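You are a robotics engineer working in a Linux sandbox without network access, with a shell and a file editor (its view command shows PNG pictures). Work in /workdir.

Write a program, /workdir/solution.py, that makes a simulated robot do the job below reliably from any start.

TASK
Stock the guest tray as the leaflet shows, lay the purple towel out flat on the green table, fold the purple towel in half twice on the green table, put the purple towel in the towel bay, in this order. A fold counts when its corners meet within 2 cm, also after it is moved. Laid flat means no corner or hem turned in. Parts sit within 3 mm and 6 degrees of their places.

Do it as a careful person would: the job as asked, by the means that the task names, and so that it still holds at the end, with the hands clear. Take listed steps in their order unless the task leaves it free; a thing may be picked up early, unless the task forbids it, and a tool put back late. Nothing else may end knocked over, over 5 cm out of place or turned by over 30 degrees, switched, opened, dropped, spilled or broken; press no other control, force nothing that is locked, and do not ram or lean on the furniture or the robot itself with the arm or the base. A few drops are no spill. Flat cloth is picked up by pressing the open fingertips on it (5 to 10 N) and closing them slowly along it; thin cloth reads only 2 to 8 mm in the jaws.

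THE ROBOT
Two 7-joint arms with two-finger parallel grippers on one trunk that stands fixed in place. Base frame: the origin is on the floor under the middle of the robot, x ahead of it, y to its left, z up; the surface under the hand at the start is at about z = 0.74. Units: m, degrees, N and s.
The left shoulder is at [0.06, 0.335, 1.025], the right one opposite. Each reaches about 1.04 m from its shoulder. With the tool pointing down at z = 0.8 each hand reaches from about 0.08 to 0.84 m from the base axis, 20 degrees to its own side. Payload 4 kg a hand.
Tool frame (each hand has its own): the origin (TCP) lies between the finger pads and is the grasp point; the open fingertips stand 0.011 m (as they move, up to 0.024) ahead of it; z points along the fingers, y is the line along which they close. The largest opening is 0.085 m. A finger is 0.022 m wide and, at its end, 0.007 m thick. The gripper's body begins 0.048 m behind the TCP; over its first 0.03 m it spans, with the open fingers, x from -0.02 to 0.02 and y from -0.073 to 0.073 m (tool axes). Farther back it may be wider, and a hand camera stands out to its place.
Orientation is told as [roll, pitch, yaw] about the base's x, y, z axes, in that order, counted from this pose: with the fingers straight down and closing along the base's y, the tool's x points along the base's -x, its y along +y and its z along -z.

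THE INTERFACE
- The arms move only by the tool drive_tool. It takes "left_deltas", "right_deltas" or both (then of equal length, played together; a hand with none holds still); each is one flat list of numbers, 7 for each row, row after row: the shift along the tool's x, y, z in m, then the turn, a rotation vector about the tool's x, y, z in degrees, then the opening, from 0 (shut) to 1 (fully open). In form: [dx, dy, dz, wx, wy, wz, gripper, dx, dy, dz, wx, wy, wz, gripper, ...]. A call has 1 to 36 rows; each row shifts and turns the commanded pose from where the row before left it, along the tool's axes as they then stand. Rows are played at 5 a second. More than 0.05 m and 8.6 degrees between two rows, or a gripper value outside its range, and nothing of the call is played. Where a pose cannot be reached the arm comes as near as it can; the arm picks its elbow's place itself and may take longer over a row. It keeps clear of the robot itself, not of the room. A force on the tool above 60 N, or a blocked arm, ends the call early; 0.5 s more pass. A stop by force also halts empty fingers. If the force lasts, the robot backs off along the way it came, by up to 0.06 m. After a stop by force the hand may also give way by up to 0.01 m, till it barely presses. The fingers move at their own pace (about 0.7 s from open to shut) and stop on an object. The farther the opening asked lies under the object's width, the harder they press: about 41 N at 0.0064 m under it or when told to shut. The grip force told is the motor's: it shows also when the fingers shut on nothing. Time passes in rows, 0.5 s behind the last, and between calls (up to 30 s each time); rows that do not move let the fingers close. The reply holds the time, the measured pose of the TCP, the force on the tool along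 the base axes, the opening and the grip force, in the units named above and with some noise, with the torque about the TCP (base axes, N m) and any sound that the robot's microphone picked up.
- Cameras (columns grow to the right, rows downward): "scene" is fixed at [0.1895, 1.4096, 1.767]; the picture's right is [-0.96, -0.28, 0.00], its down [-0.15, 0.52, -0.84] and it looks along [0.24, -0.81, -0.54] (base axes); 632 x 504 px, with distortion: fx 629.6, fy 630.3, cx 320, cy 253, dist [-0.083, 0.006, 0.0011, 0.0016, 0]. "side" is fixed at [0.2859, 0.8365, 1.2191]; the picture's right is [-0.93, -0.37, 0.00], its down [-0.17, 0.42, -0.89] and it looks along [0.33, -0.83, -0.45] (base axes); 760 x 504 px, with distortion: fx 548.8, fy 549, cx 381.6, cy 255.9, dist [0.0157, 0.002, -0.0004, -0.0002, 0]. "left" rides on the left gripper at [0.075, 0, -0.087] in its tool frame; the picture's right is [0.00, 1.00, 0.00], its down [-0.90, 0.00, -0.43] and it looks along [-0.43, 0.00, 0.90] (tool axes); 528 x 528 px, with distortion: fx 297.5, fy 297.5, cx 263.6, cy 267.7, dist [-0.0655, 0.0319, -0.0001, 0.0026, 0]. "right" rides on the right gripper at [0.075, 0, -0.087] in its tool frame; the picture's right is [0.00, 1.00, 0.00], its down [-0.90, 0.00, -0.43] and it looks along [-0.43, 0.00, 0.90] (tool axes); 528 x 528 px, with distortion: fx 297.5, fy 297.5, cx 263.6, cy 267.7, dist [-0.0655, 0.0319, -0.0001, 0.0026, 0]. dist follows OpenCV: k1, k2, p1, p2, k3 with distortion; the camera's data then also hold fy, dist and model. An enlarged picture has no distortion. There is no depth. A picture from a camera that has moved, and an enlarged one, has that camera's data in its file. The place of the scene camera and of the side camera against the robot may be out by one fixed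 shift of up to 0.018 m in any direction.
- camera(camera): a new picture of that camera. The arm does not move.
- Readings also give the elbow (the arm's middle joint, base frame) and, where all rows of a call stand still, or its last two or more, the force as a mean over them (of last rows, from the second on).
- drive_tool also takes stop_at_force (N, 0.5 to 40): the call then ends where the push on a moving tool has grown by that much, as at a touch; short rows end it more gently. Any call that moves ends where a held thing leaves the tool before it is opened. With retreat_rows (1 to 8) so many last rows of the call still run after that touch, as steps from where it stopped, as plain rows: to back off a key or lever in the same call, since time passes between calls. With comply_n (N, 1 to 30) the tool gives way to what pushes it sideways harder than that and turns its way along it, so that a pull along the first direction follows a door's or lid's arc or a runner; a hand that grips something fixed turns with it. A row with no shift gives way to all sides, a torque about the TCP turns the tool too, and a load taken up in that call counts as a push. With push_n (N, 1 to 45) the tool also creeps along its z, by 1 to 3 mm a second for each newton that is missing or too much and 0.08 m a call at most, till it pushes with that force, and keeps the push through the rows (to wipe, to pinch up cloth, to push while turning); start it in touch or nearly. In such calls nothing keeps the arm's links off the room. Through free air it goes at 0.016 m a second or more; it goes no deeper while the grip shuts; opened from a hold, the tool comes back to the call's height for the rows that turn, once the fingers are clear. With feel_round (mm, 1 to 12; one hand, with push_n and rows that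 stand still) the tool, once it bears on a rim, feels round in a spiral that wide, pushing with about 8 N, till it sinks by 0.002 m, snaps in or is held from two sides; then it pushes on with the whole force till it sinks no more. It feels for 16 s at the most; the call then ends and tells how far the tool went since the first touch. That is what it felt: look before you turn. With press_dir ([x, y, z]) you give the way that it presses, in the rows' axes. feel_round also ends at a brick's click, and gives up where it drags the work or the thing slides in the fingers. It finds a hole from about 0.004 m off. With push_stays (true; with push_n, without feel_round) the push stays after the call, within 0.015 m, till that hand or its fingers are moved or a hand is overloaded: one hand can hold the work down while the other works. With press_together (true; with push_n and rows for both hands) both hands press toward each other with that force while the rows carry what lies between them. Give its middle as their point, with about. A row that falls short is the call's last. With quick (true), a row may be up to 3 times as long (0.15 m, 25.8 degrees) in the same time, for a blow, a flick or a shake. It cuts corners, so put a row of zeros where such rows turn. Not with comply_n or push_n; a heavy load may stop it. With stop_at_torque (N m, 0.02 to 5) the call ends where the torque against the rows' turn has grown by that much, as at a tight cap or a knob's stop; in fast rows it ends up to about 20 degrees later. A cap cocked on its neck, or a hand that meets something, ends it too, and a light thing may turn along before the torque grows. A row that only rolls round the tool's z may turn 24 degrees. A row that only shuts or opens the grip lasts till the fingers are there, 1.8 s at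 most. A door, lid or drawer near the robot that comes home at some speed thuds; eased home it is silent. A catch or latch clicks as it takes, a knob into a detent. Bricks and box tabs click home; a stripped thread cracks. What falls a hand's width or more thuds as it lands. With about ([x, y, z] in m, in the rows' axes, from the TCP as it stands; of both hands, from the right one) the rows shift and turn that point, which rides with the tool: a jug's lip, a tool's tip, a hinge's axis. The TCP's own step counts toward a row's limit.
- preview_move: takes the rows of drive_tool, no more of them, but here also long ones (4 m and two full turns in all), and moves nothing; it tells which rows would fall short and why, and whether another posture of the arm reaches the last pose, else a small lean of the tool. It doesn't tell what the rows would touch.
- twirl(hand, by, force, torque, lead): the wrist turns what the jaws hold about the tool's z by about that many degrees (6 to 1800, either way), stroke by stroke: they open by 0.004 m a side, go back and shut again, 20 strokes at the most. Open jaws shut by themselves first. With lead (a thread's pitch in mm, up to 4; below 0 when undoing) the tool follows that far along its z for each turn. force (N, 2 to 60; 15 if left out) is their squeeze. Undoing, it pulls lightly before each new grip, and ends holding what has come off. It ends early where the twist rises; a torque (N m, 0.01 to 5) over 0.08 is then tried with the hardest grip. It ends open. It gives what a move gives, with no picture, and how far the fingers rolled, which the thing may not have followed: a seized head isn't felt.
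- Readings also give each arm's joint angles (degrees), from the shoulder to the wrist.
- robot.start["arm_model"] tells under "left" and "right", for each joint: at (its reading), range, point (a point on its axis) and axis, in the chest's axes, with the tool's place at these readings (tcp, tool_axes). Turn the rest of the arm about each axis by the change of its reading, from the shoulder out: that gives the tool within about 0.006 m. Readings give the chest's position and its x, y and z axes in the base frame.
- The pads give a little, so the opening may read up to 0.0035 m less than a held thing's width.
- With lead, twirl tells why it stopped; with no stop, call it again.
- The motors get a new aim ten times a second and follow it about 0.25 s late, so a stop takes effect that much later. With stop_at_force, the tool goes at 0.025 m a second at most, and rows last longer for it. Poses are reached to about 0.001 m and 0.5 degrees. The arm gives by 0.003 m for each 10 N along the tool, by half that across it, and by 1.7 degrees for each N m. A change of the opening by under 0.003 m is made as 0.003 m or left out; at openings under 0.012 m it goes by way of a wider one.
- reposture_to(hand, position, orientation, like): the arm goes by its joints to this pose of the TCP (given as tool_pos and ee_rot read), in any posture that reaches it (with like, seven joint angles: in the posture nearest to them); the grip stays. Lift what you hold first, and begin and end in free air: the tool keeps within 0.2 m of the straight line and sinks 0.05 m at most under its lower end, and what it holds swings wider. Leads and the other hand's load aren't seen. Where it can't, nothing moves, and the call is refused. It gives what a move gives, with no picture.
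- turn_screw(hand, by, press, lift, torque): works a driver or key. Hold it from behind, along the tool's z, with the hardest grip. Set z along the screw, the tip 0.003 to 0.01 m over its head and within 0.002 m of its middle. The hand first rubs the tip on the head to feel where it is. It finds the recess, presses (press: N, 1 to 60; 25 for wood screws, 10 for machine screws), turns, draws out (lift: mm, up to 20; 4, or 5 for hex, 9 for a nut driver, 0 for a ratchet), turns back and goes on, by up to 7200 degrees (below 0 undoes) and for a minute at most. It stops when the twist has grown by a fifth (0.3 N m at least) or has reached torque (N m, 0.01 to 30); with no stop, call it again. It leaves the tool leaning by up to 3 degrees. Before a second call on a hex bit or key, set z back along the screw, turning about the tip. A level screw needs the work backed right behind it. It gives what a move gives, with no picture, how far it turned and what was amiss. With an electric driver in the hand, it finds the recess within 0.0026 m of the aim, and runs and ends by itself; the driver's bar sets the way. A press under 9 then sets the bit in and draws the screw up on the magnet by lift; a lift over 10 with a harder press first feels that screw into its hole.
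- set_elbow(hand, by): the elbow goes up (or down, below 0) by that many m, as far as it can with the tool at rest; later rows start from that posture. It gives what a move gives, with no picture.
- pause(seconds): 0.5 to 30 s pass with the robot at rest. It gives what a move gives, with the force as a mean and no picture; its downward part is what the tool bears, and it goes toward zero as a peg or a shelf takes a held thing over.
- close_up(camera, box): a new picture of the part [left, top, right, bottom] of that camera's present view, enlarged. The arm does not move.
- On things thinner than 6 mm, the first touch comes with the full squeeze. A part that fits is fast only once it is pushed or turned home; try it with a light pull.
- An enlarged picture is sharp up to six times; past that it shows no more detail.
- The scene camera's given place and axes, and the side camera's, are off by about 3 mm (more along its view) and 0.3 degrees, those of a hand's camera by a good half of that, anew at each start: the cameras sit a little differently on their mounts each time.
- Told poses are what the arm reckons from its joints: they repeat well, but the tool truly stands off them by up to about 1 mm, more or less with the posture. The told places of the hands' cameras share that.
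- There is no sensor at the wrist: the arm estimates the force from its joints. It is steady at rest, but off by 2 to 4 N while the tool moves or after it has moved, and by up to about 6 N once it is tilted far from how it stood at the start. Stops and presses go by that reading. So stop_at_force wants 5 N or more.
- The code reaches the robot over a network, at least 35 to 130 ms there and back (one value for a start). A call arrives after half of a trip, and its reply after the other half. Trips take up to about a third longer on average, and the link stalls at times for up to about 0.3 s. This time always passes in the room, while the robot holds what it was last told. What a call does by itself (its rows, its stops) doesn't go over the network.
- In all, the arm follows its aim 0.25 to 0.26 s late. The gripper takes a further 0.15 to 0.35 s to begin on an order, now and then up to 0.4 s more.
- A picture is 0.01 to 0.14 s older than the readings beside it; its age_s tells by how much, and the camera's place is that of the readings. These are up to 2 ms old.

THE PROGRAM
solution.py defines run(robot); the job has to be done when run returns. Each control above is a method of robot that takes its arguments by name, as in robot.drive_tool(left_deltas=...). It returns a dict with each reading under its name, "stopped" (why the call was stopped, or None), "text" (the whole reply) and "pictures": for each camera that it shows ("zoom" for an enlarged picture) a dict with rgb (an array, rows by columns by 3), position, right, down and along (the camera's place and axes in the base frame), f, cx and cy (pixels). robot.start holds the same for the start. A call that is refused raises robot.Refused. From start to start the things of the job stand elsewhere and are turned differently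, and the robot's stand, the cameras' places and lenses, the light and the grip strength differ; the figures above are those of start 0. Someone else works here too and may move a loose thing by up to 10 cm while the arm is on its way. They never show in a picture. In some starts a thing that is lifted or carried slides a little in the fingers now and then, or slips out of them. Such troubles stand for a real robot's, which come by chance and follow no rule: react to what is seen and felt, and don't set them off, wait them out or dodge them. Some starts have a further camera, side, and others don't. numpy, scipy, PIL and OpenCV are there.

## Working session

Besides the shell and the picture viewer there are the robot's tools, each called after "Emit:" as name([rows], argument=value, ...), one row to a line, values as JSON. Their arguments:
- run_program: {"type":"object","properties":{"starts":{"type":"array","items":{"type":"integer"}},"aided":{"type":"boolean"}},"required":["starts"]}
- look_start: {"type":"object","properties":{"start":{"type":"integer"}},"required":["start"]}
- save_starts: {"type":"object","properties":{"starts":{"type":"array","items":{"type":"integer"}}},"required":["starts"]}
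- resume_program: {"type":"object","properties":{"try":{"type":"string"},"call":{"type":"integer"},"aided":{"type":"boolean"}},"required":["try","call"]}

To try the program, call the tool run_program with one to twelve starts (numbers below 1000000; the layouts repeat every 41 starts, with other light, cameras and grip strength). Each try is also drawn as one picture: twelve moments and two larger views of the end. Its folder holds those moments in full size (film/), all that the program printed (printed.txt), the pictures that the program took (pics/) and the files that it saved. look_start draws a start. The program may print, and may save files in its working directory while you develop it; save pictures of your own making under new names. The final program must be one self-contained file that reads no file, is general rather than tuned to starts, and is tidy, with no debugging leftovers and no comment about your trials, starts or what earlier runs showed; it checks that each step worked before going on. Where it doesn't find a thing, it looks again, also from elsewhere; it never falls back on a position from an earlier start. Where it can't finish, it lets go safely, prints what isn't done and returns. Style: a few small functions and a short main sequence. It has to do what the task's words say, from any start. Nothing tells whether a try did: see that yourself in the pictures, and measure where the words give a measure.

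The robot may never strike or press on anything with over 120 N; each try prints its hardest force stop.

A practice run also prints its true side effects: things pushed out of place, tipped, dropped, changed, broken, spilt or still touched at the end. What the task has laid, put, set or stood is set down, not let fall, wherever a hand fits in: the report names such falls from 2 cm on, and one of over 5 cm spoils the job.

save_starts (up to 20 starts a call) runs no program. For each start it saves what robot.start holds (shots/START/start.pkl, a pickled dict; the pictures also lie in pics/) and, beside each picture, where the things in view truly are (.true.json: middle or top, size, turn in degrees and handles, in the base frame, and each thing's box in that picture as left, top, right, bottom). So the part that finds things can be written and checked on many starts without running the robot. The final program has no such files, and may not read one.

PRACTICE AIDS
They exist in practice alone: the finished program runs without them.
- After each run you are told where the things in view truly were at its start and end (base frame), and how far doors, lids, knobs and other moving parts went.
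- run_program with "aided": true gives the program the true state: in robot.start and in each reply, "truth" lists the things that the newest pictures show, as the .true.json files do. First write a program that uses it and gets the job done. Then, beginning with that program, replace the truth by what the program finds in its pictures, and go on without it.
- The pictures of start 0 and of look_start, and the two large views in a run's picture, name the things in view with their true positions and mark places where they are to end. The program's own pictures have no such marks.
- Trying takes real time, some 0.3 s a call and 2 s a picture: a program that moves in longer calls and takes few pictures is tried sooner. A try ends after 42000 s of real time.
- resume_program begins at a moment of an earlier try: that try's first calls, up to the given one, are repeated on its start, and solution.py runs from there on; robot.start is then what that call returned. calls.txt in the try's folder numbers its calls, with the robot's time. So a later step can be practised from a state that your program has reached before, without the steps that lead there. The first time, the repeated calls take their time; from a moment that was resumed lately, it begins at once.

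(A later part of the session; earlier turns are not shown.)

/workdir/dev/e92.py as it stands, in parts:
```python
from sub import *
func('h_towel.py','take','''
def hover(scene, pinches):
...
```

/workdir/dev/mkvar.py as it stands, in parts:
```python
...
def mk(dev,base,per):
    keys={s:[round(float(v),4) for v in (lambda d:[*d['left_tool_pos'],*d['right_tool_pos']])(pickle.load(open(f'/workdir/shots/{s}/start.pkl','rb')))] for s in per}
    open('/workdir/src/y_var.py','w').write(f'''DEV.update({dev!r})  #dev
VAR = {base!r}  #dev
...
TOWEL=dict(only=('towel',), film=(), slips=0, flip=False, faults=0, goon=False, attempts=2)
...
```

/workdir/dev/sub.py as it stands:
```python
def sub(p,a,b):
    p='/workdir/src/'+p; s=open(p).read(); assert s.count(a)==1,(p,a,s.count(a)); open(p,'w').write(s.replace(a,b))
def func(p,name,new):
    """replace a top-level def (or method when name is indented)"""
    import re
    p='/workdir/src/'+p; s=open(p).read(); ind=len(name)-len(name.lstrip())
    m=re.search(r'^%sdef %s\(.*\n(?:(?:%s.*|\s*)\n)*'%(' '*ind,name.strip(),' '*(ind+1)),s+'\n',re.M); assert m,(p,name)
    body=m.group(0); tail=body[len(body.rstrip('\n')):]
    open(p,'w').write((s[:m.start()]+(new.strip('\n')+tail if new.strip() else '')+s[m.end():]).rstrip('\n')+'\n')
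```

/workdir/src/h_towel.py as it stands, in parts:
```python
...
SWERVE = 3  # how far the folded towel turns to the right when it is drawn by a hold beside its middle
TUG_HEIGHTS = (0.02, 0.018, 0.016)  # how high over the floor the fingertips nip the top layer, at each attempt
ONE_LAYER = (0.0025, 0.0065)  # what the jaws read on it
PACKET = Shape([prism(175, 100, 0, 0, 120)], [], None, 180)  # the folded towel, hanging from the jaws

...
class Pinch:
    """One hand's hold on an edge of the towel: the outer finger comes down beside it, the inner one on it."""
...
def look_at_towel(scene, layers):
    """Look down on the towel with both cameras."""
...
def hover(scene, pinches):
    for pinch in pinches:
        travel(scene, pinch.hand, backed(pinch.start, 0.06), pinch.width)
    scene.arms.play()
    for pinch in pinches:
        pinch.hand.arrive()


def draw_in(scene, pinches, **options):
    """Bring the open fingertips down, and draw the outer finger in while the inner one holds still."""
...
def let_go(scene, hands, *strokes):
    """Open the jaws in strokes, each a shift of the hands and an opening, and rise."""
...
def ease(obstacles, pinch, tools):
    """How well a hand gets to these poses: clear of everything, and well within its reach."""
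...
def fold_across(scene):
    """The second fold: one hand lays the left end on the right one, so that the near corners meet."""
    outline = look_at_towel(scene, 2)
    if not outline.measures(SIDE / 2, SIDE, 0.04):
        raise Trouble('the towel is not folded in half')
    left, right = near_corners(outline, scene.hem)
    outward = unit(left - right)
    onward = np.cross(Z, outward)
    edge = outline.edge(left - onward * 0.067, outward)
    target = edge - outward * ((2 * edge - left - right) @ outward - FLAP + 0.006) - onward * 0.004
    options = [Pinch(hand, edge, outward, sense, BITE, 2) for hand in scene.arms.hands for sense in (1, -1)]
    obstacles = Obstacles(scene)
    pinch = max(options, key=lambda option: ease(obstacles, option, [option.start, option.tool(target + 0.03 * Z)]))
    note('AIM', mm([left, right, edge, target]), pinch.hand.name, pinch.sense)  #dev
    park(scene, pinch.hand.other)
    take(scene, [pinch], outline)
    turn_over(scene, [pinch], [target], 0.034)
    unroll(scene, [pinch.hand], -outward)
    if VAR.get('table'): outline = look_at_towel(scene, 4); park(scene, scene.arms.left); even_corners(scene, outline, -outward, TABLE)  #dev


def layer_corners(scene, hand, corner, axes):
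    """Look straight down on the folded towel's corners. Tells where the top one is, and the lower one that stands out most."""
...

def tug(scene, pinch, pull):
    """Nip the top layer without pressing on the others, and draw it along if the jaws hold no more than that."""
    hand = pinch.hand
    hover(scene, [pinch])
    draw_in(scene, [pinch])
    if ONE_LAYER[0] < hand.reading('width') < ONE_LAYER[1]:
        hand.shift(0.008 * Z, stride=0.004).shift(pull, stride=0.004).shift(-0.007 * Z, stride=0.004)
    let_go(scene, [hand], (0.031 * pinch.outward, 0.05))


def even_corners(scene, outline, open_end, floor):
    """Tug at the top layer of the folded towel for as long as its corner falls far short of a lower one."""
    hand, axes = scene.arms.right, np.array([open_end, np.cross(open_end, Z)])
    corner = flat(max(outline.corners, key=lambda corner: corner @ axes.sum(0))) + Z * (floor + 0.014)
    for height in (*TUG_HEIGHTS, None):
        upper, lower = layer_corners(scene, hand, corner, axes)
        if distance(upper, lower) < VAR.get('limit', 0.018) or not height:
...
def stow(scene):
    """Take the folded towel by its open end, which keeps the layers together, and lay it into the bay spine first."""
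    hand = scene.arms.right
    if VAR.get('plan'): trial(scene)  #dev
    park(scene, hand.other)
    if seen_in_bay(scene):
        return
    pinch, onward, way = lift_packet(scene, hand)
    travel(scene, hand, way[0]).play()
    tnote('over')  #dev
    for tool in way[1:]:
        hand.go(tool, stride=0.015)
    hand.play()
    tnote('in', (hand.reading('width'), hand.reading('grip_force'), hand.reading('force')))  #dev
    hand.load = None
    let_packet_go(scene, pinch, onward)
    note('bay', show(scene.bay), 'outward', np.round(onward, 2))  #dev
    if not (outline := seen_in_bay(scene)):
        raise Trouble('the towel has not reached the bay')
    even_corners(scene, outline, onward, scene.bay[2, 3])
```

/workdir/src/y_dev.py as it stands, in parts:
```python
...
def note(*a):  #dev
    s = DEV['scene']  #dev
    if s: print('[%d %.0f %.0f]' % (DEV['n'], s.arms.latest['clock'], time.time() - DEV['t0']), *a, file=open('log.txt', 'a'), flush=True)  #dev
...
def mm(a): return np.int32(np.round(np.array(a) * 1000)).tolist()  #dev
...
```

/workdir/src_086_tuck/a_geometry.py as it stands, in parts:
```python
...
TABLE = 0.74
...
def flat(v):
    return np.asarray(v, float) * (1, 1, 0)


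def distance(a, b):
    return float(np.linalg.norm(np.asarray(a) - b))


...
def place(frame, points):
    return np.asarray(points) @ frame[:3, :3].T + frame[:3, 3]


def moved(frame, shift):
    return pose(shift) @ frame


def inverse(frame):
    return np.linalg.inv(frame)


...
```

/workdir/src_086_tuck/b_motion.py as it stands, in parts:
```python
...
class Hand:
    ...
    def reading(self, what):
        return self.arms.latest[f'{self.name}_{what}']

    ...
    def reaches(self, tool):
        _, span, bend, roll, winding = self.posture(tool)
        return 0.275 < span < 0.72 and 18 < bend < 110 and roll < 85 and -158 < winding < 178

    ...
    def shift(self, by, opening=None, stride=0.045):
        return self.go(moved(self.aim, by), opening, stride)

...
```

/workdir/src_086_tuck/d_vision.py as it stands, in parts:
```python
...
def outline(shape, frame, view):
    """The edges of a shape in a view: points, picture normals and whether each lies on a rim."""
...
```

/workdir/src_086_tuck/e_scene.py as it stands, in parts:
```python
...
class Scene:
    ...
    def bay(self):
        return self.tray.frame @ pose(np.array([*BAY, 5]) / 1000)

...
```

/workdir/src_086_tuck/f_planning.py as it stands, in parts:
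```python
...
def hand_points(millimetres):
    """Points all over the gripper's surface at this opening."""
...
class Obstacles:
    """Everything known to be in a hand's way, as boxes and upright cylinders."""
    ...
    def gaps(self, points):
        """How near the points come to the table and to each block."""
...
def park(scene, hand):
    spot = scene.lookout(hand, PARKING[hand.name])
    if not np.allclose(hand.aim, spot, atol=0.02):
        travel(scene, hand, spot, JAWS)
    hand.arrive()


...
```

```bash
cd /workdir/dev && cat > e96.py <<'EOF'
from sub import *
func('h_towel.py','tug','''
def tug(scene, pinch, pull):
    """Nip the top layer without pressing on the others, and draw it along if the jaws hold no more than that.

    It is let go in the air, where its edge can spring flat. Tells how thick the hold was.
    """
    hand = pinch.hand
    hover(scene, [pinch])
    draw_in(scene, [pinch])
    thickness = hand.reading('width')
    hand.shift(0.016 * Z, stride=0.004)
    if thickness < ONE_LAYER[1]:
        hand.shift(pull, stride=0.004)
    let_go(scene, [hand], (0.028 * pinch.outward - 0.005 * Z, 0.056))
    return thickness
''')
func('h_towel.py','even_corners','''
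def even_corners(scene, outline, open_end):
    """Tug at the top layer of the stowed towel for as long as its corner falls far short of a lower one."""
    hand, axes, height = scene.arms.right, np.array([open_end, np.cross(open_end, Z)]), 0.02
    corner = flat(max(outline.corners, key=lambda corner: corner @ axes.sum(0))) + Z * (scene.bay[2, 3] + 0.014)
    upper, lower = layer_corners(scene, hand, corner, axes)
    for _ in range(3):
        if distance(upper, lower) < VAR.get('limit', 0.018):
            return
        outward, along = sorted(axes, key=lambda axis: (upper - lower) @ axis)
        edge, obstacles = flat(upper - 0.02 * along) + Z * (scene.bay[2, 3] + height), Obstacles(scene)
        pull = (lower - upper) * (1 - 0.003 / distance(upper, lower))
        options = [Pinch(hand, edge, outward, sense, 0.046, 0) for sense in (1, -1)]
        pinch = max(options, key=lambda option: ease(obstacles, option, [option.start, moved(option.start, pull)]))
        note('TUG', height, mm(pull @ axes.T), round(ease(obstacles, pinch, [pinch.start, moved(pinch.start, pull)]), 4), mm(obstacles.gaps(place(pinch.start, hand_points(46)))), mm(place(inverse(scene.bay), upper)))  #dev
        if not hand.reaches(pinch.start):
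            break
        thickness = tug(scene, pinch, pull)
        height += 0.002 * (int(thickness > ONE_LAYER[1]) - int(thickness < ONE_LAYER[0]))
        upper, lower = layer_corners(scene, hand, corner, axes)
''')
sub('h_towel.py',"    if VAR.get('table'): outline = look_at_towel(scene, 4); park(scene, scene.arms.left); even_corners(scene, outline, -outward, TABLE)  #dev\n","")
sub('h_towel.py',"even_corners(scene, outline, onward, scene.bay[2, 3])","even_corners(scene, outline, onward)")
sub('h_towel.py',"TUG_HEIGHTS = (0.02, 0.018, 0.016)  # how high over the floor the fingertips nip the top layer, at each attempt\nONE_LAYER = (0.0025, 0.0065)  # what the jaws read on it\n","ONE_LAYER = (0.0025, 0.0065)  # what the jaws read on the top layer alone\n")
from mkvar import *; mk(dict(TOWEL, attempts=2), dict(skews=(0.008,-0.002), limit=0.016), {})
EOF
python3 e96.py
```

```text
2244 solution.py
```

Emit:
run_program(starts=[866,867,868,869,870,871,872,873,874,875,876,877], aided=true)

```text
start 866: the program ran to its end; ended at 161 s after 78 calls; force stops 0; side effects: none; picture: runs/096_start866/film.png
truly, at the start (base frame, m): guest tray middle [0.642, -0.515, 0.753], turned 14.0 degrees; green rinsing cup middle [0.568, 0.348, 0.784], turned -94.0 degrees; green cup lid middle [0.478, 0.355, 0.761], turned -94.0 degrees; shampoo bottle middle [0.639, 0.227, 0.79], turned -94.0 degrees; body wash bottle middle [0.569, 0.233, 0.79], turned -94.0 degrees; white soap dish middle [0.376, 0.197, 0.755], turned 112.0 degrees; yellow soap bar middle [0.491, 0.253, 0.759], turned -94.0 degrees; toothbrush box middle [0.654, 0.362, 0.827], turned -94.0 degrees; toothbrush box middle [0.65, 0.302, 0.827], turned -94.0 degrees; purple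 towel middle [0.581, -0.08, 0.754], its own corners [[0.712, 0.039, 0.743], [0.466, 0.093, 0.744], [0.463, -0.199, 0.743], [0.659, -0.255, 0.758]], 63% lying open; green table top [0.72, -0.05, 0.74], turned -90.0 degrees; towel bay top [0.659, -0.583, 0.745], turned 14.0 degrees; grey parts board middle [0.529, 0.296, 0.753], turned -94.0 degrees
truly, at the end (base frame, m): guest tray middle [0.642, -0.515, 0.753], turned 14.0 degrees; green rinsing cup middle [0.568, 0.348, 0.784], turned -94.0 degrees; green cup lid middle [0.478, 0.355, 0.761], turned -94.0 degrees; shampoo bottle middle [0.639, 0.227, 0.79], turned -94.0 degrees; body wash bottle middle [0.569, 0.233, 0.79], turned -94.0 degrees; white soap dish middle [0.376, 0.197, 0.755], turned 112.0 degrees; yellow soap bar middle [0.491, 0.253, 0.759], turned -94.0 degrees; toothbrush box middle [0.654, 0.362, 0.827], turned -94.0 degrees; toothbrush box middle [0.65, 0.302, 0.827], turned -94.0 degrees; purple towel middle [0.657, -0.585, 0.757], its own corners [[0.59, -0.674, 0.758], [0.586, -0.663, 0.766], [0.591, -0.665, 0.748], [0.591, -0.671, 0.753]], 27% lying open; green table top [0.72, -0.05, 0.74], turned -90.0 degrees; towel bay top [0.659, -0.583, 0.745], turned 14.0 degrees; grey parts board middle [0.529, 0.296, 0.753], turned -94.0 degrees

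start 867: the program ran to its end; ended at 202 s after 90 calls; force stops 0; side effects: none; picture: runs/096_start867/film.png
truly, at the start (base frame, m): guest tray middle [0.564, -0.446, 0.753], turned -89.0 degrees; green rinsing cup middle [0.519, 0.276, 0.784], turned -92.0 degrees; green cup lid middle [0.429, 0.279, 0.761], turned -92.0 degrees; shampoo bottle middle [0.595, 0.158, 0.79], turned -92.0 degrees; body wash bottle middle [0.525, 0.161, 0.79], turned -92.0 degrees; white soap dish middle [0.325, 0.218, 0.755], turned 37.0 degrees; yellow soap bar middle [0.445, 0.179, 0.759], turned -92.0 degrees; toothbrush box middle [0.605, 0.293, 0.827], turned -92.0 degrees; toothbrush box middle [0.603, 0.233, 0.827], turned -92.0 degrees; purple towel middle [0.503, -0.072, 0.754], its own corners [[0.658, 0.013, 0.743], [0.428, 0.121, 0.746], [0.36, -0.159, 0.743], [0.538, -0.26, 0.758]], 63% lying open; green table top [0.67, -0.1, 0.74], turned -90.0 degrees; towel bay top [0.494, -0.447, 0.745], turned -89.0 degrees; grey parts board middle [0.482, 0.222, 0.753], turned -92.0 degrees; leaflet middle [0.818, -0.088, 0.873], turned -87.0 degrees
truly, at the end (base frame, m): guest tray middle [0.564, -0.446, 0.753], turned -89.0 degrees; green rinsing cup middle [0.519, 0.276, 0.784], turned -92.0 degrees; green cup lid middle [0.429, 0.279, 0.761], turned -92.0 degrees; shampoo bottle middle [0.595, 0.158, 0.79], turned -92.0 degrees; body wash bottle middle [0.525, 0.161, 0.79], turned -92.0 degrees; white soap dish middle [0.325, 0.218, 0.755], turned 37.0 degrees; yellow soap bar middle [0.445, 0.179, 0.759], turned -92.0 degrees; toothbrush box middle [0.605, 0.293, 0.827], turned -92.0 degrees; toothbrush box middle [0.603, 0.233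, 0.827], turned -92.0 degrees; purple towel middle [0.488, -0.453, 0.758], its own corners [[0.404, -0.53, 0.757], [0.405, -0.491, 0.765], [0.408, -0.519, 0.748], [0.403, -0.519, 0.754]], 26% lying open; green table top [0.67, -0.1, 0.74], turned -90.0 degrees; towel bay top [0.494, -0.447, 0.745], turned -89.0 degrees; grey parts board middle [0.482, 0.222, 0.753], turned -92.0 degrees
truly, parts that move: brown carton front bottom flap turns from 90 (shut) to 0 (open) degrees: 0 at the start, 0 to 0 on the way, 0 at the end; brown carton back bottom flap turns from 90 (shut) to 0 (open) degrees: 0 at the start, 0 to 0 on the way, 0 at the end; brown carton left bottom flap turns from 90 (shut) to 0 (open) degrees: 0 at the start, 0 to 0 on the way, 0 at the end

start 868: the program ran to its end; ended at 173 s after 77 calls; force stops 0; side effects: none; picture: runs/096_start868/film.png
truly, at the start (base frame, m): guest tray middle [0.641, -0.508, 0.753], turned -83.0 degrees; green rinsing cup middle [0.601, 0.313, 0.784], turned -91.0 degrees; green cup lid middle [0.413, 0.34, 0.76], turned 119.0 degrees; shampoo bottle middle [0.68, 0.197, 0.79], turned -91.0 degrees; body wash bottle middle [0.61, 0.198, 0.79], turned -91.0 degrees; white soap dish middle [0.411, 0.223, 0.755], turned 164.0 degrees; yellow soap bar middle [0.53, 0.214, 0.759], turned -91.0 degrees; toothbrush box middle [0.687, 0.332, 0.827], turned -91.0 degrees; toothbrush box middle [0.686, 0.272, 0.827], turned -91.0 degrees; purple towel middle [0.634, -0.106, 0.754], its own corners [[0.732, 0.041, 0.743], [0.481, 0.035, 0.744], [0.547, -0.25, 0.743], [0.752, -0.257, 0.758]], 61% lying open; green table top [0.77, -0.1, 0.74], turned -90.0 degrees; towel bay top [0.572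, -0.516, 0.745], turned -83.0 degrees; grey parts board middle [0.566, 0.258, 0.753], turned -91.0 degrees
truly, at the end (base frame, m): guest tray middle [0.641, -0.508, 0.753], turned -83.0 degrees; green rinsing cup middle [0.601, 0.313, 0.784], turned -91.0 degrees; green cup lid middle [0.413, 0.34, 0.76], turned 119.0 degrees; shampoo bottle middle [0.68, 0.197, 0.79], turned -91.0 degrees; body wash bottle middle [0.61, 0.198, 0.79], turned -91.0 degrees; white soap dish middle [0.411, 0.223, 0.755], turned 164.0 degrees; yellow soap bar middle [0.53, 0.214, 0.759], turned -91.0 degrees; toothbrush box middle [0.687, 0.332, 0.827], turned -91.0 degrees; toothbrush box middle [0.686, 0.272, 0.827], turned -91.0 degrees; purple towel middle [0.569, -0.52, 0.758], its own corners [[0.502, -0.609, 0.755], [0.497, -0.6, 0.765], [0.5, -0.598, 0.748], [0.494, -0.595, 0.755]], 26% lying open; green table top [0.77, -0.1, 0.74], turned -90.0 degrees; towel bay top [0.572, -0.516, 0.745], turned -83.0 degrees; grey parts board middle [0.566, 0.258, 0.753], turned -91.0 degrees
truly, parts that move: brown carton front bottom flap turns from 90 (shut) to 0 (open) degrees: 0 at the start, 0 to 0 on the way, 0 at the end

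start 869: the program ran to its end; ended at 263 s after 117 calls; force stops 0; side effects: none; picture: runs/096_start869/film.png
truly, at the start (base frame, m): guest tray middle [0.615, -0.453, 0.753], turned -64.0 degrees; green rinsing cup middle [0.542, 0.354, 0.784], turned -84.0 degrees; green cup lid middle [0.364, 0.344, 0.761], turned -94.0 degrees; shampoo bottle middle [0.634, 0.249, 0.79], turned -84.0 degrees; body wash bottle middle [0.564, 0.241, 0.79], turned -84.0 degrees; white soap dish middle [0.399, 0.264, 0.756], turned -7.0 degrees; yellow soap bar middle [0.483, 0.247, 0.759], turned -84.0 degrees; toothbrush box middle [0.624, 0.383, 0.827], turned -84.0 degrees; toothbrush box middle [0.63, 0.324, 0.827], turned -84.0 degrees; purple towel middle [0.608, -0.025, 0.754], its own corners [[0.738, 0.095, 0.743], [0.493, 0.148, 0.744], [0.49, -0.144, 0.743], [0.687, -0.2, 0.758]], 63% lying open; green table top [0.72, -0.05, 0.74], turned -90.0 degrees; towel bay top [0.552, -0.484, 0.745], turned -64.0 degrees; grey parts board middle [0.513, 0.296, 0.753], turned -84.0 degrees; dried plum tin middle [0.413, -0.24, 0.561], turned -90.0 degrees; white parts board middle [0.525, -0.24, 0.538], turned -90.0 degrees
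truly, at the end (base frame, m): guest tray middle [0.615, -0.453, 0.753], turned -64.0 degrees; green rinsing cup middle [0.542, 0.354, 0.784], turned -84.0 degrees; green cup lid middle [0.364, 0.344, 0.761], turned -94.0 degrees; shampoo bottle middle [0.634, 0.249, 0.79], turned -84.0 degrees; body wash bottle middle [0.564, 0.241, 0.79], turned -84.0 degrees; white soap dish middle [0.399, 0.264, 0.756], turned -7.0 degrees; yellow soap bar middle [0.483, 0.247, 0.759], turned -84.0 degrees; toothbrush box middle [0.624, 0.383, 0.827], turned -84.0 degrees; toothbrush box middle [0.63, 0.324, 0.827], turned -84.0 degrees; purple towel middle [0.547, -0.482, 0.758], its own corners [[0.498, -0.591, 0.748], [0.491, -0.563, 0.759], [0.484, -0.547, 0.748], [0.482, -0.559, 0.751]], 28% lying open; green table top [0.72, -0.05, 0.74], turned -90.0 degrees; towel bay top [0.552, -0.484, 0.745], turned -64.0 degrees; grey parts board middle [0.513, 0.296, 0.753], turned -84.0 degrees
truly, parts that move: brown carton back bottom flap turns from 90 (shut) to 0 (open) degrees: 0 at the start, 0 to 0 on the way, 0 at the end; brown carton front bottom flap turns from 90 (shut) to 0 (open) degrees: 0 at the start, 0 to 0 on the way, 0 at the end; brown carton right bottom flap turns from 90 (shut) to 0 (open) degrees: -0 at the start, -0 to -0 on the way, -0 at the end; brown carton left bottom flap turns from 90 (shut) to 0 (open) degrees: 0 at the start, 0 to 0 on the way, 0 at the end

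start 870: the program ran to its end; ended at 193 s after 83 calls; force stops 0; side effects: none; picture: runs/096_start870/film.png
truly, at the start (base frame, m): guest tray middle [0.661, -0.552, 0.753], turned -48.0 degrees; green rinsing cup middle [0.602, 0.295, 0.784], turned -87.0 degrees; green cup lid middle [0.424, 0.295, 0.761], turned 144.0 degrees; shampoo bottle middle [0.688, 0.185, 0.79], turned -87.0 degrees; body wash bottle middle [0.618, 0.181, 0.79], turned -87.0 degrees; white soap dish middle [0.412, 0.186, 0.755], turned 143.0 degrees; yellow soap bar middle [0.538, 0.191, 0.759], turned -87.0 degrees; toothbrush box middle [0.685, 0.32, 0.827], turned -87.0 degrees; toothbrush box middle [0.689, 0.26, 0.827], turned -87.0 degrees; purple towel middle [0.599, -0.118, 0.754], its own corners [[0.756, -0.036, 0.743], [0.533, 0.079, 0.744], [0.454, -0.202, 0.743], [0.629, -0.307, 0.758]], 63% lying open; green table top [0.77, -0.1, 0.74], turned -90.0 degrees; towel bay top [0.609, -0.599, 0.745], turned -48.0 degrees; grey parts board middle [0.57, 0.238, 0.753], turned -87.0 degrees
truly, at the end (base frame, m): guest tray middle [0.661, -0.552, 0.753], turned -48.0 degrees; green rinsing cup middle [0.602, 0.295, 0.784], turned -87.0 degrees; green cup lid middle [0.424, 0.295, 0.761], turned 144.0 degrees; shampoo bottle middle [0.688, 0.185, 0.79], turned -87.0 degrees; body wash bottle middle [0.618, 0.181, 0.79], turned -87.0 degrees; white soap dish middle [0.412, 0.186, 0.755], turned 143.0 degrees; yellow soap bar middle [0.538, 0.191, 0.759], turned -87.0 degrees; toothbrush box middle [0.685, 0.32, 0.827], turned -87.0 degrees; toothbrush box middle [0.689, 0.26, 0.827], turned -87.0 degrees; purple towel middle [0.616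, -0.612, 0.758], its own corners [[0.616, -0.724, 0.765], [0.607, -0.715, 0.773], [0.606, -0.715, 0.748], [0.604, -0.718, 0.754]], 27% lying open; green table top [0.77, -0.1, 0.74], turned -90.0 degrees; towel bay top [0.609, -0.599, 0.745], turned -48.0 degrees; grey parts board middle [0.57, 0.238, 0.753], turned -87.0 degrees
truly, parts that move: brown carton back wall turns from 90 (shut) to 0 (open) degrees: 178 at the start, 178 to 178 on the way, 178 at the end; brown carton back bottom flap turns from 90 (shut) to 0 (open) degrees: 0 at the start, 0 to 0 on the way, 0 at the end; brown carton front bottom flap turns from 90 (shut) to 0 (open) degrees: 0 at the start, 0 to 0 on the way, 0 at the end; brown carton left bottom flap turns from 90 (shut) to 0 (open) degrees: 0 at the start, 0 to 0 on the way, 0 at the end; brown carton left wall turns from 90 (shut) to 0 (open) degrees: 2 at the start, 2 to 2 on the way, 2 at the end; brown carton right bottom flap turns from 90 (shut) to 0 (open) degrees: -0 at the start, -0 to -0 on the way, -0 at the end

start 871: the program ran to its end; ended at 155 s after 71 calls; force stops 0; side effects: none; picture: runs/096_start871/film.png
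truly, at the start (base frame, m): guest tray middle [0.731, -0.587, 0.753], turned 29.0 degrees; green rinsing cup middle [0.409, 0.241, 0.784], turned 68.0 degrees; green cup lid middle [0.501, 0.226, 0.761], turned -89.0 degrees; shampoo bottle middle [0.674, 0.116, 0.79], turned -89.0 degrees; body wash bottle middle [0.604, 0.114, 0.79], turned -89.0 degrees; white soap dish middle [0.42, 0.127, 0.756], turned -46.0 degrees; yellow soap bar middle [0.524, 0.127, 0.759], turned -89.0 degrees; toothbrush box middle [0.675, 0.251, 0.827], turned -89.0 degrees; toothbrush box middle [0.677, 0.191, 0.827], turned -89.0 degrees; purple towel middle [0.646, -0.116, 0.754], its own corners [[0.778, 0.001, 0.743], [0.534, 0.058, 0.744], [0.526, -0.233, 0.743], [0.722, -0.293, 0.758]], 63% lying open; green table top [0.77, -0.15, 0.74], turned -90.0 degrees; towel bay top [0.765, -0.649, 0.745], turned 29.0 degrees; grey parts board middle [0.557, 0.173, 0.753], turned -89.0 degrees
truly, at the end (base frame, m): guest tray middle [0.731, -0.587, 0.753], turned 29.0 degrees; green rinsing cup middle [0.409, 0.241, 0.784], turned 68.0 degrees; green cup lid middle [0.501, 0.226, 0.761], turned -89.0 degrees; shampoo bottle middle [0.674, 0.116, 0.79], turned -89.0 degrees; body wash bottle middle [0.604, 0.114, 0.79], turned -89.0 degrees; white soap dish middle [0.42, 0.127, 0.756], turned -46.0 degrees; yellow soap bar middle [0.524, 0.127, 0.759], turned -89.0 degrees; toothbrush box middle [0.675, 0.251, 0.827], turned -89.0 degrees; toothbrush box middle [0.677, 0.191, 0.827], turned -89.0 degrees; purple towel middle [0.765, -0.65, 0.759], its own corners [[0.732, -0.754, 0.758], [0.729, -0.744, 0.766], [0.736, -0.754, 0.748], [0.729, -0.752, 0.753]], 26% lying open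; green table top [0.77, -0.15, 0.74], turned -90.0 degrees; towel bay top [0.765, -0.649, 0.745], turned 29.0 degrees; grey parts board middle [0.557, 0.173, 0.753], turned -89.0 degrees

start 872: the program ran to its end; ended at 191 s after 84 calls; force stops 0; side effects: none; picture: runs/096_start872/film.png
truly, at the start (base frame, m): guest tray middle [0.508, -0.523, 0.753], turned -51.0 degrees; green rinsing cup middle [0.511, 0.314, 0.784], turned -91.0 degrees; green cup lid middle [0.421, 0.315, 0.761], turned -91.0 degrees; shampoo bottle middle [0.283, 0.321, 0.755], turned -89.0 degrees; body wash bottle middle [0.519, 0.199, 0.79], turned -91.0 degrees; white soap dish middle [0.327, 0.177, 0.756], turned -108.0 degrees; yellow soap bar middle [0.44, 0.215, 0.759], turned -91.0 degrees; toothbrush box middle [0.596, 0.333, 0.827], turned -91.0 degrees; toothbrush box middle [0.595, 0.273, 0.827], turned -91.0 degrees; purple towel middle [0.489, -0.127, 0.754], its own corners [[0.636, -0.029, 0.743], [0.401, 0.061, 0.744], [0.355, -0.228, 0.743], [0.541, -0.312, 0.758]], 63% lying open; green table top [0.67, -0.1, 0.74], turned -90.0 degrees; towel bay top [0.453, -0.567, 0.745], turned -51.0 degrees; grey parts board middle [0.475, 0.259, 0.753], turned -91.0 degrees
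truly, at the end (base frame, m): guest tray middle [0.508, -0.523, 0.753], turned -51.0 degrees; green rinsing cup middle [0.511, 0.314, 0.784], turned -91.0 degrees; green cup lid middle [0.421, 0.315, 0.761], turned -91.0 degrees; shampoo bottle middle [0.283, 0.321, 0.755], turned -89.0 degrees; body wash bottle middle [0.519, 0.199, 0.79], turned -91.0 degrees; white soap dish middle [0.327, 0.177, 0.756], turned -108.0 degrees; yellow soap bar middle [0.44, 0.215, 0.759], turned -91.0 degrees; toothbrush box middle [0.596, 0.333, 0.827], turned -91.0 degrees; toothbrush box middle [0.595, 0.273, 0.827], turned -91.0 degrees; purple towel middle [0.445, -0.569, 0.759], its own corners [[0.339, -0.545, 0.758], [0.371, -0.527, 0.765], [0.343, -0.537, 0.748], [0.341, -0.542, 0.753]], 26% lying open; green table top [0.67, -0.1, 0.74], turned -90.0 degrees; towel bay top [0.453, -0.567, 0.745], turned -51.0 degrees; grey parts board middle [0.475, 0.259, 0.753], turned -91.0 degrees

start 873: the program ran to its end; ended at 244 s after 95 calls; force stops 0; side effects: none; picture: runs/096_start873/film.png
truly, at the start (base frame, m): guest tray middle [0.674, -0.57, 0.753], turned -46.0 degrees; green rinsing cup middle [0.428, 0.313, 0.784], turned 43.0 degrees; green cup lid middle [0.508, 0.303, 0.761], turned -99.0 degrees; shampoo bottle middle [0.658, 0.163, 0.79], turned -99.0 degrees; body wash bottle middle [0.589, 0.174, 0.79], turned -99.0 degrees; white soap dish middle [0.433, 0.214, 0.756], turned -99.0 degrees; yellow soap bar middle [0.513, 0.201, 0.759], turned -99.0 degrees; toothbrush box middle [0.684, 0.295, 0.827], turned -99.0 degrees; toothbrush box middle [0.675, 0.236, 0.827], turned -99.0 degrees; purple towel middle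 [0.6, -0.078, 0.754], its own corners [[0.735, 0.035, 0.743], [0.492, 0.099, 0.744], [0.477, -0.192, 0.743], [0.671, -0.256, 0.758]], 62% lying open; green table top [0.77, -0.1, 0.74], turned -90.0 degrees; towel bay top [0.624, -0.619, 0.745], turned -46.0 degrees
truly, at the end (base frame, m): guest tray middle [0.674, -0.57, 0.753], turned -46.0 degrees; green rinsing cup middle [0.428, 0.313, 0.784], turned 43.0 degrees; green cup lid middle [0.508, 0.303, 0.761], turned -99.0 degrees; shampoo bottle middle [0.658, 0.163, 0.79], turned -99.0 degrees; body wash bottle middle [0.589, 0.174, 0.79], turned -99.0 degrees; white soap dish middle [0.433, 0.214, 0.756], turned -99.0 degrees; yellow soap bar middle [0.513, 0.201, 0.759], turned -99.0 degrees; toothbrush box middle [0.684, 0.295, 0.827], turned -99.0 degrees; toothbrush box middle [0.675, 0.236, 0.827], turned -99.0 degrees; purple towel middle [0.612, -0.619, 0.759], its own corners [[0.499, -0.619, 0.756], [0.518, -0.597, 0.765], [0.508, -0.616, 0.748], [0.508, -0.612, 0.753]], 28% lying open; green table top [0.77, -0.1, 0.74], turned -90.0 degrees; towel bay top [0.624, -0.619, 0.745], turned -46.0 degrees; grey parts board middle [0.554, 0.24, 0.753], turned -99.0 degrees
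truly, parts that move: brown carton back bottom flap turns from 90 (shut) to 0 (open) degrees: 0 at the start, 0 to 0 on the way, 0 at the end; brown carton back wall turns from 90 (shut) to 0 (open) degrees: 178 at the start, 178 to 178 on the way, 178 at the end; brown carton right bottom flap turns from 90 (shut) to 0 (open) degrees: -0 at the start, -0 to -0 on the way, -0 at the end; brown carton front bottom flap turns from 90 (shut) to 0 (open) degrees: 0 at the start, 0 to 0 on the way, 0 at the end; brown carton left wall turns from 90 (shut) to 0 (open) degrees: 2 at the start, 2 to 2 on the way, 2 at the end; brown carton left bottom flap turns from 90 (shut) to 0 (open) degrees: 0 at the start, 0 to 0 on the way, 0 at the end

start 874: the program ran to its end; ended at 178 s after 78 calls; force stops 0; side effects: none; picture: runs/096_start874/film.png
truly, at the start (base frame, m): guest tray middle [0.686, -0.429, 0.753], turned 78.0 degrees; green rinsing cup middle [0.351, 0.398, 0.782], turned 171.0 degrees; green cup lid middle [0.462, 0.383, 0.761], turned -93.0 degrees; shampoo bottle middle [0.688, 0.241, 0.783], turned 0.0 degrees; body wash bottle middle [0.556, 0.263, 0.79], turned -93.0 degrees; white soap dish middle [0.371, 0.283, 0.756], turned -18.0 degrees; yellow soap bar middle [0.477, 0.282, 0.759], turned -93.0 degrees; toothbrush box middle [0.638, 0.394, 0.827], turned -93.0 degrees; toothbrush box middle [0.635, 0.334, 0.827], turned -93.0 degrees; purple towel middle [0.582, -0.002, 0.754], its own corners [[0.696, 0.132, 0.743], [0.446, 0.155, 0.744], [0.48, -0.135, 0.743], [0.682, -0.166, 0.758]], 62% lying open; green table top [0.72, 0.0, 0.74], turned -90.0 degrees; towel bay top [0.755, -0.443, 0.745], turned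 78.0 degrees; grey parts board middle [0.514, 0.325, 0.753], turned -93.0 degrees
truly, at the end (base frame, m): guest tray middle [0.686, -0.429, 0.753], turned 78.0 degrees; green rinsing cup middle [0.351, 0.398, 0.782], turned 171.0 degrees; green cup lid middle [0.462, 0.383, 0.761], turned -93.0 degrees; shampoo bottle middle [0.688, 0.241, 0.783], turned 0.0 degrees; body wash bottle middle [0.556, 0.263, 0.79], turned -93.0 degrees; white soap dish middle [0.371, 0.283, 0.756], turned -18.0 degrees; yellow soap bar middle [0.477, 0.282, 0.759], turned -93.0 degrees; toothbrush box middle [0.638, 0.394, 0.827], turned -93.0 degrees; toothbrush box middle [0.635, 0.334, 0.827], turned -93.0 degrees; purple towel middle [0.748, -0.452, 0.757], its own corners [[0.656, -0.516, 0.757], [0.656, -0.504, 0.765], [0.659, -0.51, 0.748], [0.657, -0.507, 0.753]], 27% lying open; green table top [0.72, 0.0, 0.74], turned -90.0 degrees; towel bay top [0.755, -0.443, 0.745], turned 78.0 degrees; grey parts board middle [0.514, 0.325, 0.753], turned -93.0 degrees

start 875: the program ran to its end; ended at 181 s after 84 calls; force stops 0; side effects: none; picture: runs/096_start875/film.png
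truly, at the start (base frame, m): guest tray middle [0.658, -0.42, 0.753], turned -7.0 degrees; green rinsing cup middle [0.595, 0.429, 0.784], turned -94.0 degrees; green cup lid middle [0.506, 0.435, 0.761], turned -94.0 degrees; shampoo bottle middle [0.423, 0.468, 0.79], turned -126.0 degrees; body wash bottle middle [0.597, 0.313, 0.79], turned -94.0 degrees; white soap dish middle [0.412, 0.344, 0.756], turned -172.0 degrees; yellow soap bar middle [0.518, 0.334, 0.759], turned -94.0 degrees; toothbrush box middle [0.682, 0.443, 0.827], turned -94.0 degrees; toothbrush box middle [0.677, 0.383, 0.827], turned -94.0 degrees; purple towel middle [0.626, 0.078, 0.754], its own corners [[0.759, 0.194, 0.743], [0.515, 0.253, 0.744], [0.505, -0.038, 0.743], [0.7, -0.099, 0.758]], 63% lying open; green table top [0.77, 0.05, 0.74], turned -90.0 degrees; towel bay top [0.649, -0.489, 0.745], turned -7.0 degrees; grey parts board middle [0.556, 0.377, 0.753], turned -94.0 degrees
truly, at the end (base frame, m): guest tray middle [0.658, -0.42, 0.753], turned -7.0 degrees; green rinsing cup middle [0.595, 0.429, 0.784], turned -94.0 degrees; green cup lid middle [0.506, 0.435, 0.761], turned -94.0 degrees; shampoo bottle middle [0.423, 0.468, 0.79], turned -126.0 degrees; body wash bottle middle [0.597, 0.313, 0.79], turned -94.0 degrees; white soap dish middle [0.412, 0.344, 0.756], turned -172.0 degrees; yellow soap bar middle [0.518, 0.334, 0.759], turned -94.0 degrees; toothbrush box middle [0.682, 0.443, 0.827], turned -94.0 degrees; toothbrush box middle [0.677, 0.383, 0.827], turned -94.0 degrees; purple towel middle [0.639, -0.496, 0.757], its own corners [[0.551, -0.567, 0.756], [0.551, -0.553, 0.765], [0.551, -0.553, 0.748], [0.546, -0.551, 0.754]], 27% lying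 open; green table top [0.77, 0.05, 0.74], turned -90.0 degrees; towel bay top [0.649, -0.489, 0.745], turned -7.0 degrees; grey parts board middle [0.556, 0.377, 0.753], turned -94.0 degrees
truly, parts that move: brown carton back bottom flap turns from 90 (shut) to 0 (open) degrees: 0 at the start, 0 to 0 on the way, 0 at the end; brown carton front bottom flap turns from 90 (shut) to 0 (open) degrees: 0 at the start, 0 to 0 on the way, 0 at the end; brown carton right bottom flap turns from 90 (shut) to 0 (open) degrees: -0 at the start, -0 to -0 on the way, -0 at the end

start 876: the program ran to its end; ended at 186 s after 78 calls; force stops 0; side effects: none; picture: runs/096_start876/film.png
truly, at the start (base frame, m): guest tray middle [0.744, -0.578, 0.753], turned 39.0 degrees; green rinsing cup middle [0.608, 0.287, 0.784], turned -90.0 degrees; green cup lid middle [0.518, 0.288, 0.761], turned -90.0 degrees; shampoo bottle middle [0.687, 0.171, 0.79], turned -90.0 degrees; body wash bottle middle [0.617, 0.172, 0.79], turned -90.0 degrees; white soap dish middle [0.407, 0.177, 0.754], turned 158.0 degrees; yellow soap bar middle [0.432, 0.306, 0.759], turned -104.0 degrees; toothbrush box middle [0.693, 0.306, 0.827], turned -90.0 degrees; toothbrush box middle [0.692, 0.246, 0.827], turned -90.0 degrees; purple towel middle [0.582, -0.121, 0.754], its own corners [[0.709, 0.002, 0.743], [0.462, 0.048, 0.744], [0.468, -0.244, 0.743], [0.666, -0.294, 0.758]], 62% lying open; green table top [0.77, -0.1, 0.74], turned -90.0 degrees; towel bay top [0.788, -0.633, 0.745], turned 39.0 degrees
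truly, at the end (base frame, m): guest tray middle [0.744, -0.578, 0.753], turned 39.0 degrees; green rinsing cup middle [0.608, 0.287, 0.784], turned -90.0 degrees; green cup lid middle [0.518, 0.288, 0.761], turned -90.0 degrees; shampoo bottle middle [0.687, 0.171, 0.79], turned -90.0 degrees; body wash bottle middle [0.617, 0.172, 0.79], turned -90.0 degrees; white soap dish middle [0.407, 0.177, 0.754], turned 158.0 degrees; yellow soap bar middle [0.432, 0.306, 0.759], turned -104.0 degrees; toothbrush box middle [0.693, 0.306, 0.827], turned -90.0 degrees; toothbrush box middle [0.692, 0.246, 0.827], turned -90.0 degrees; purple towel middle [0.787, -0.641, 0.758], its own corners [[0.788, -0.753, 0.755], [0.771, -0.74, 0.769], [0.776, -0.751, 0.748], [0.771, -0.747, 0.755]], 27% lying open; green table top [0.77, -0.1, 0.74], turned -90.0 degrees; towel bay top [0.788, -0.633, 0.745], turned 39.0 degrees; grey parts board middle [0.572, 0.232, 0.753], turned -90.0 degrees
truly, parts that move: brown carton back bottom flap turns from 90 (shut) to 0 (open) degrees: 0 at the start, 0 to 0 on the way, 0 at the end; brown carton front bottom flap turns from 90 (shut) to 0 (open) degrees: 0 at the start, 0 to 0 on the way, 0 at the end; brown carton left bottom flap turns from 90 (shut) to 0 (open) degrees: 0 at the start, 0 to 0 on the way, 0 at the end

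start 877: the program ran to its end; ended at 187 s after 84 calls; force stops 0; side effects: none; picture: runs/096_start877/film.png
truly, at the start (base frame, m): guest tray middle [0.561, -0.307, 0.753], turned 77.0 degrees; green rinsing cup middle [0.555, 0.455, 0.784], turned -90.0 degrees; green cup lid middle [0.396, 0.496, 0.761], turned 105.0 degrees; shampoo bottle middle [0.635, 0.34, 0.79], turned -90.0 degrees; body wash bottle middle [0.565, 0.34, 0.79], turned -90.0 degrees; white soap dish middle [0.391, 0.381, 0.756], turned -46.0 degrees; yellow soap bar middle [0.485, 0.355, 0.759], turned -90.0 degrees; toothbrush box middle [0.64, 0.475, 0.827], turned -90.0 degrees; toothbrush box middle [0.64, 0.415, 0.827], turned -90.0 degrees; purple towel middle [0.622, 0.085, 0.754], its own corners [[0.759, 0.196, 0.743], [0.518, 0.264, 0.744], [0.497, -0.027, 0.743], [0.689, -0.095, 0.758]], 63% lying open; green table top [0.72, 0.05, 0.74], turned -90.0 degrees; towel bay top [0.629, -0.323, 0.745], turned 77.0 degrees; grey parts board middle [0.52, 0.4, 0.753], turned -90.0 degrees
truly, at the end (base frame, m): guest tray middle [0.561, -0.307, 0.753], turned 77.0 degrees; green rinsing cup middle [0.555, 0.455, 0.784], turned -90.0 degrees; green cup lid middle [0.396, 0.496, 0.761], turned 105.0 degrees; shampoo bottle middle [0.635, 0.34, 0.79], turned -90.0 degrees; body wash bottle middle [0.565, 0.34, 0.79], turned -90.0 degrees; white soap dish middle [0.391, 0.381, 0.756], turned -46.0 degrees; yellow soap bar middle [0.485, 0.355, 0.759], turned -90.0 degrees; toothbrush box middle [0.64, 0.475, 0.827], turned -90.0 degrees; toothbrush box middle [0.64, 0.415, 0.827], turned -90.0 degrees; purple towel middle [0.624, -0.327, 0.76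], its own corners [[0.534, -0.328, 0.755], [0.535, -0.355, 0.765], [0.534, -0.377, 0.748], [0.528, -0.377, 0.754]], 26% lying open; green table top [0.72, 0.05, 0.74], turned -90.0 degrees; towel bay top [0.629, -0.323, 0.745], turned 77.0 degrees; grey parts board middle [0.52, 0.4, 0.753], turned -90.0 degrees
```

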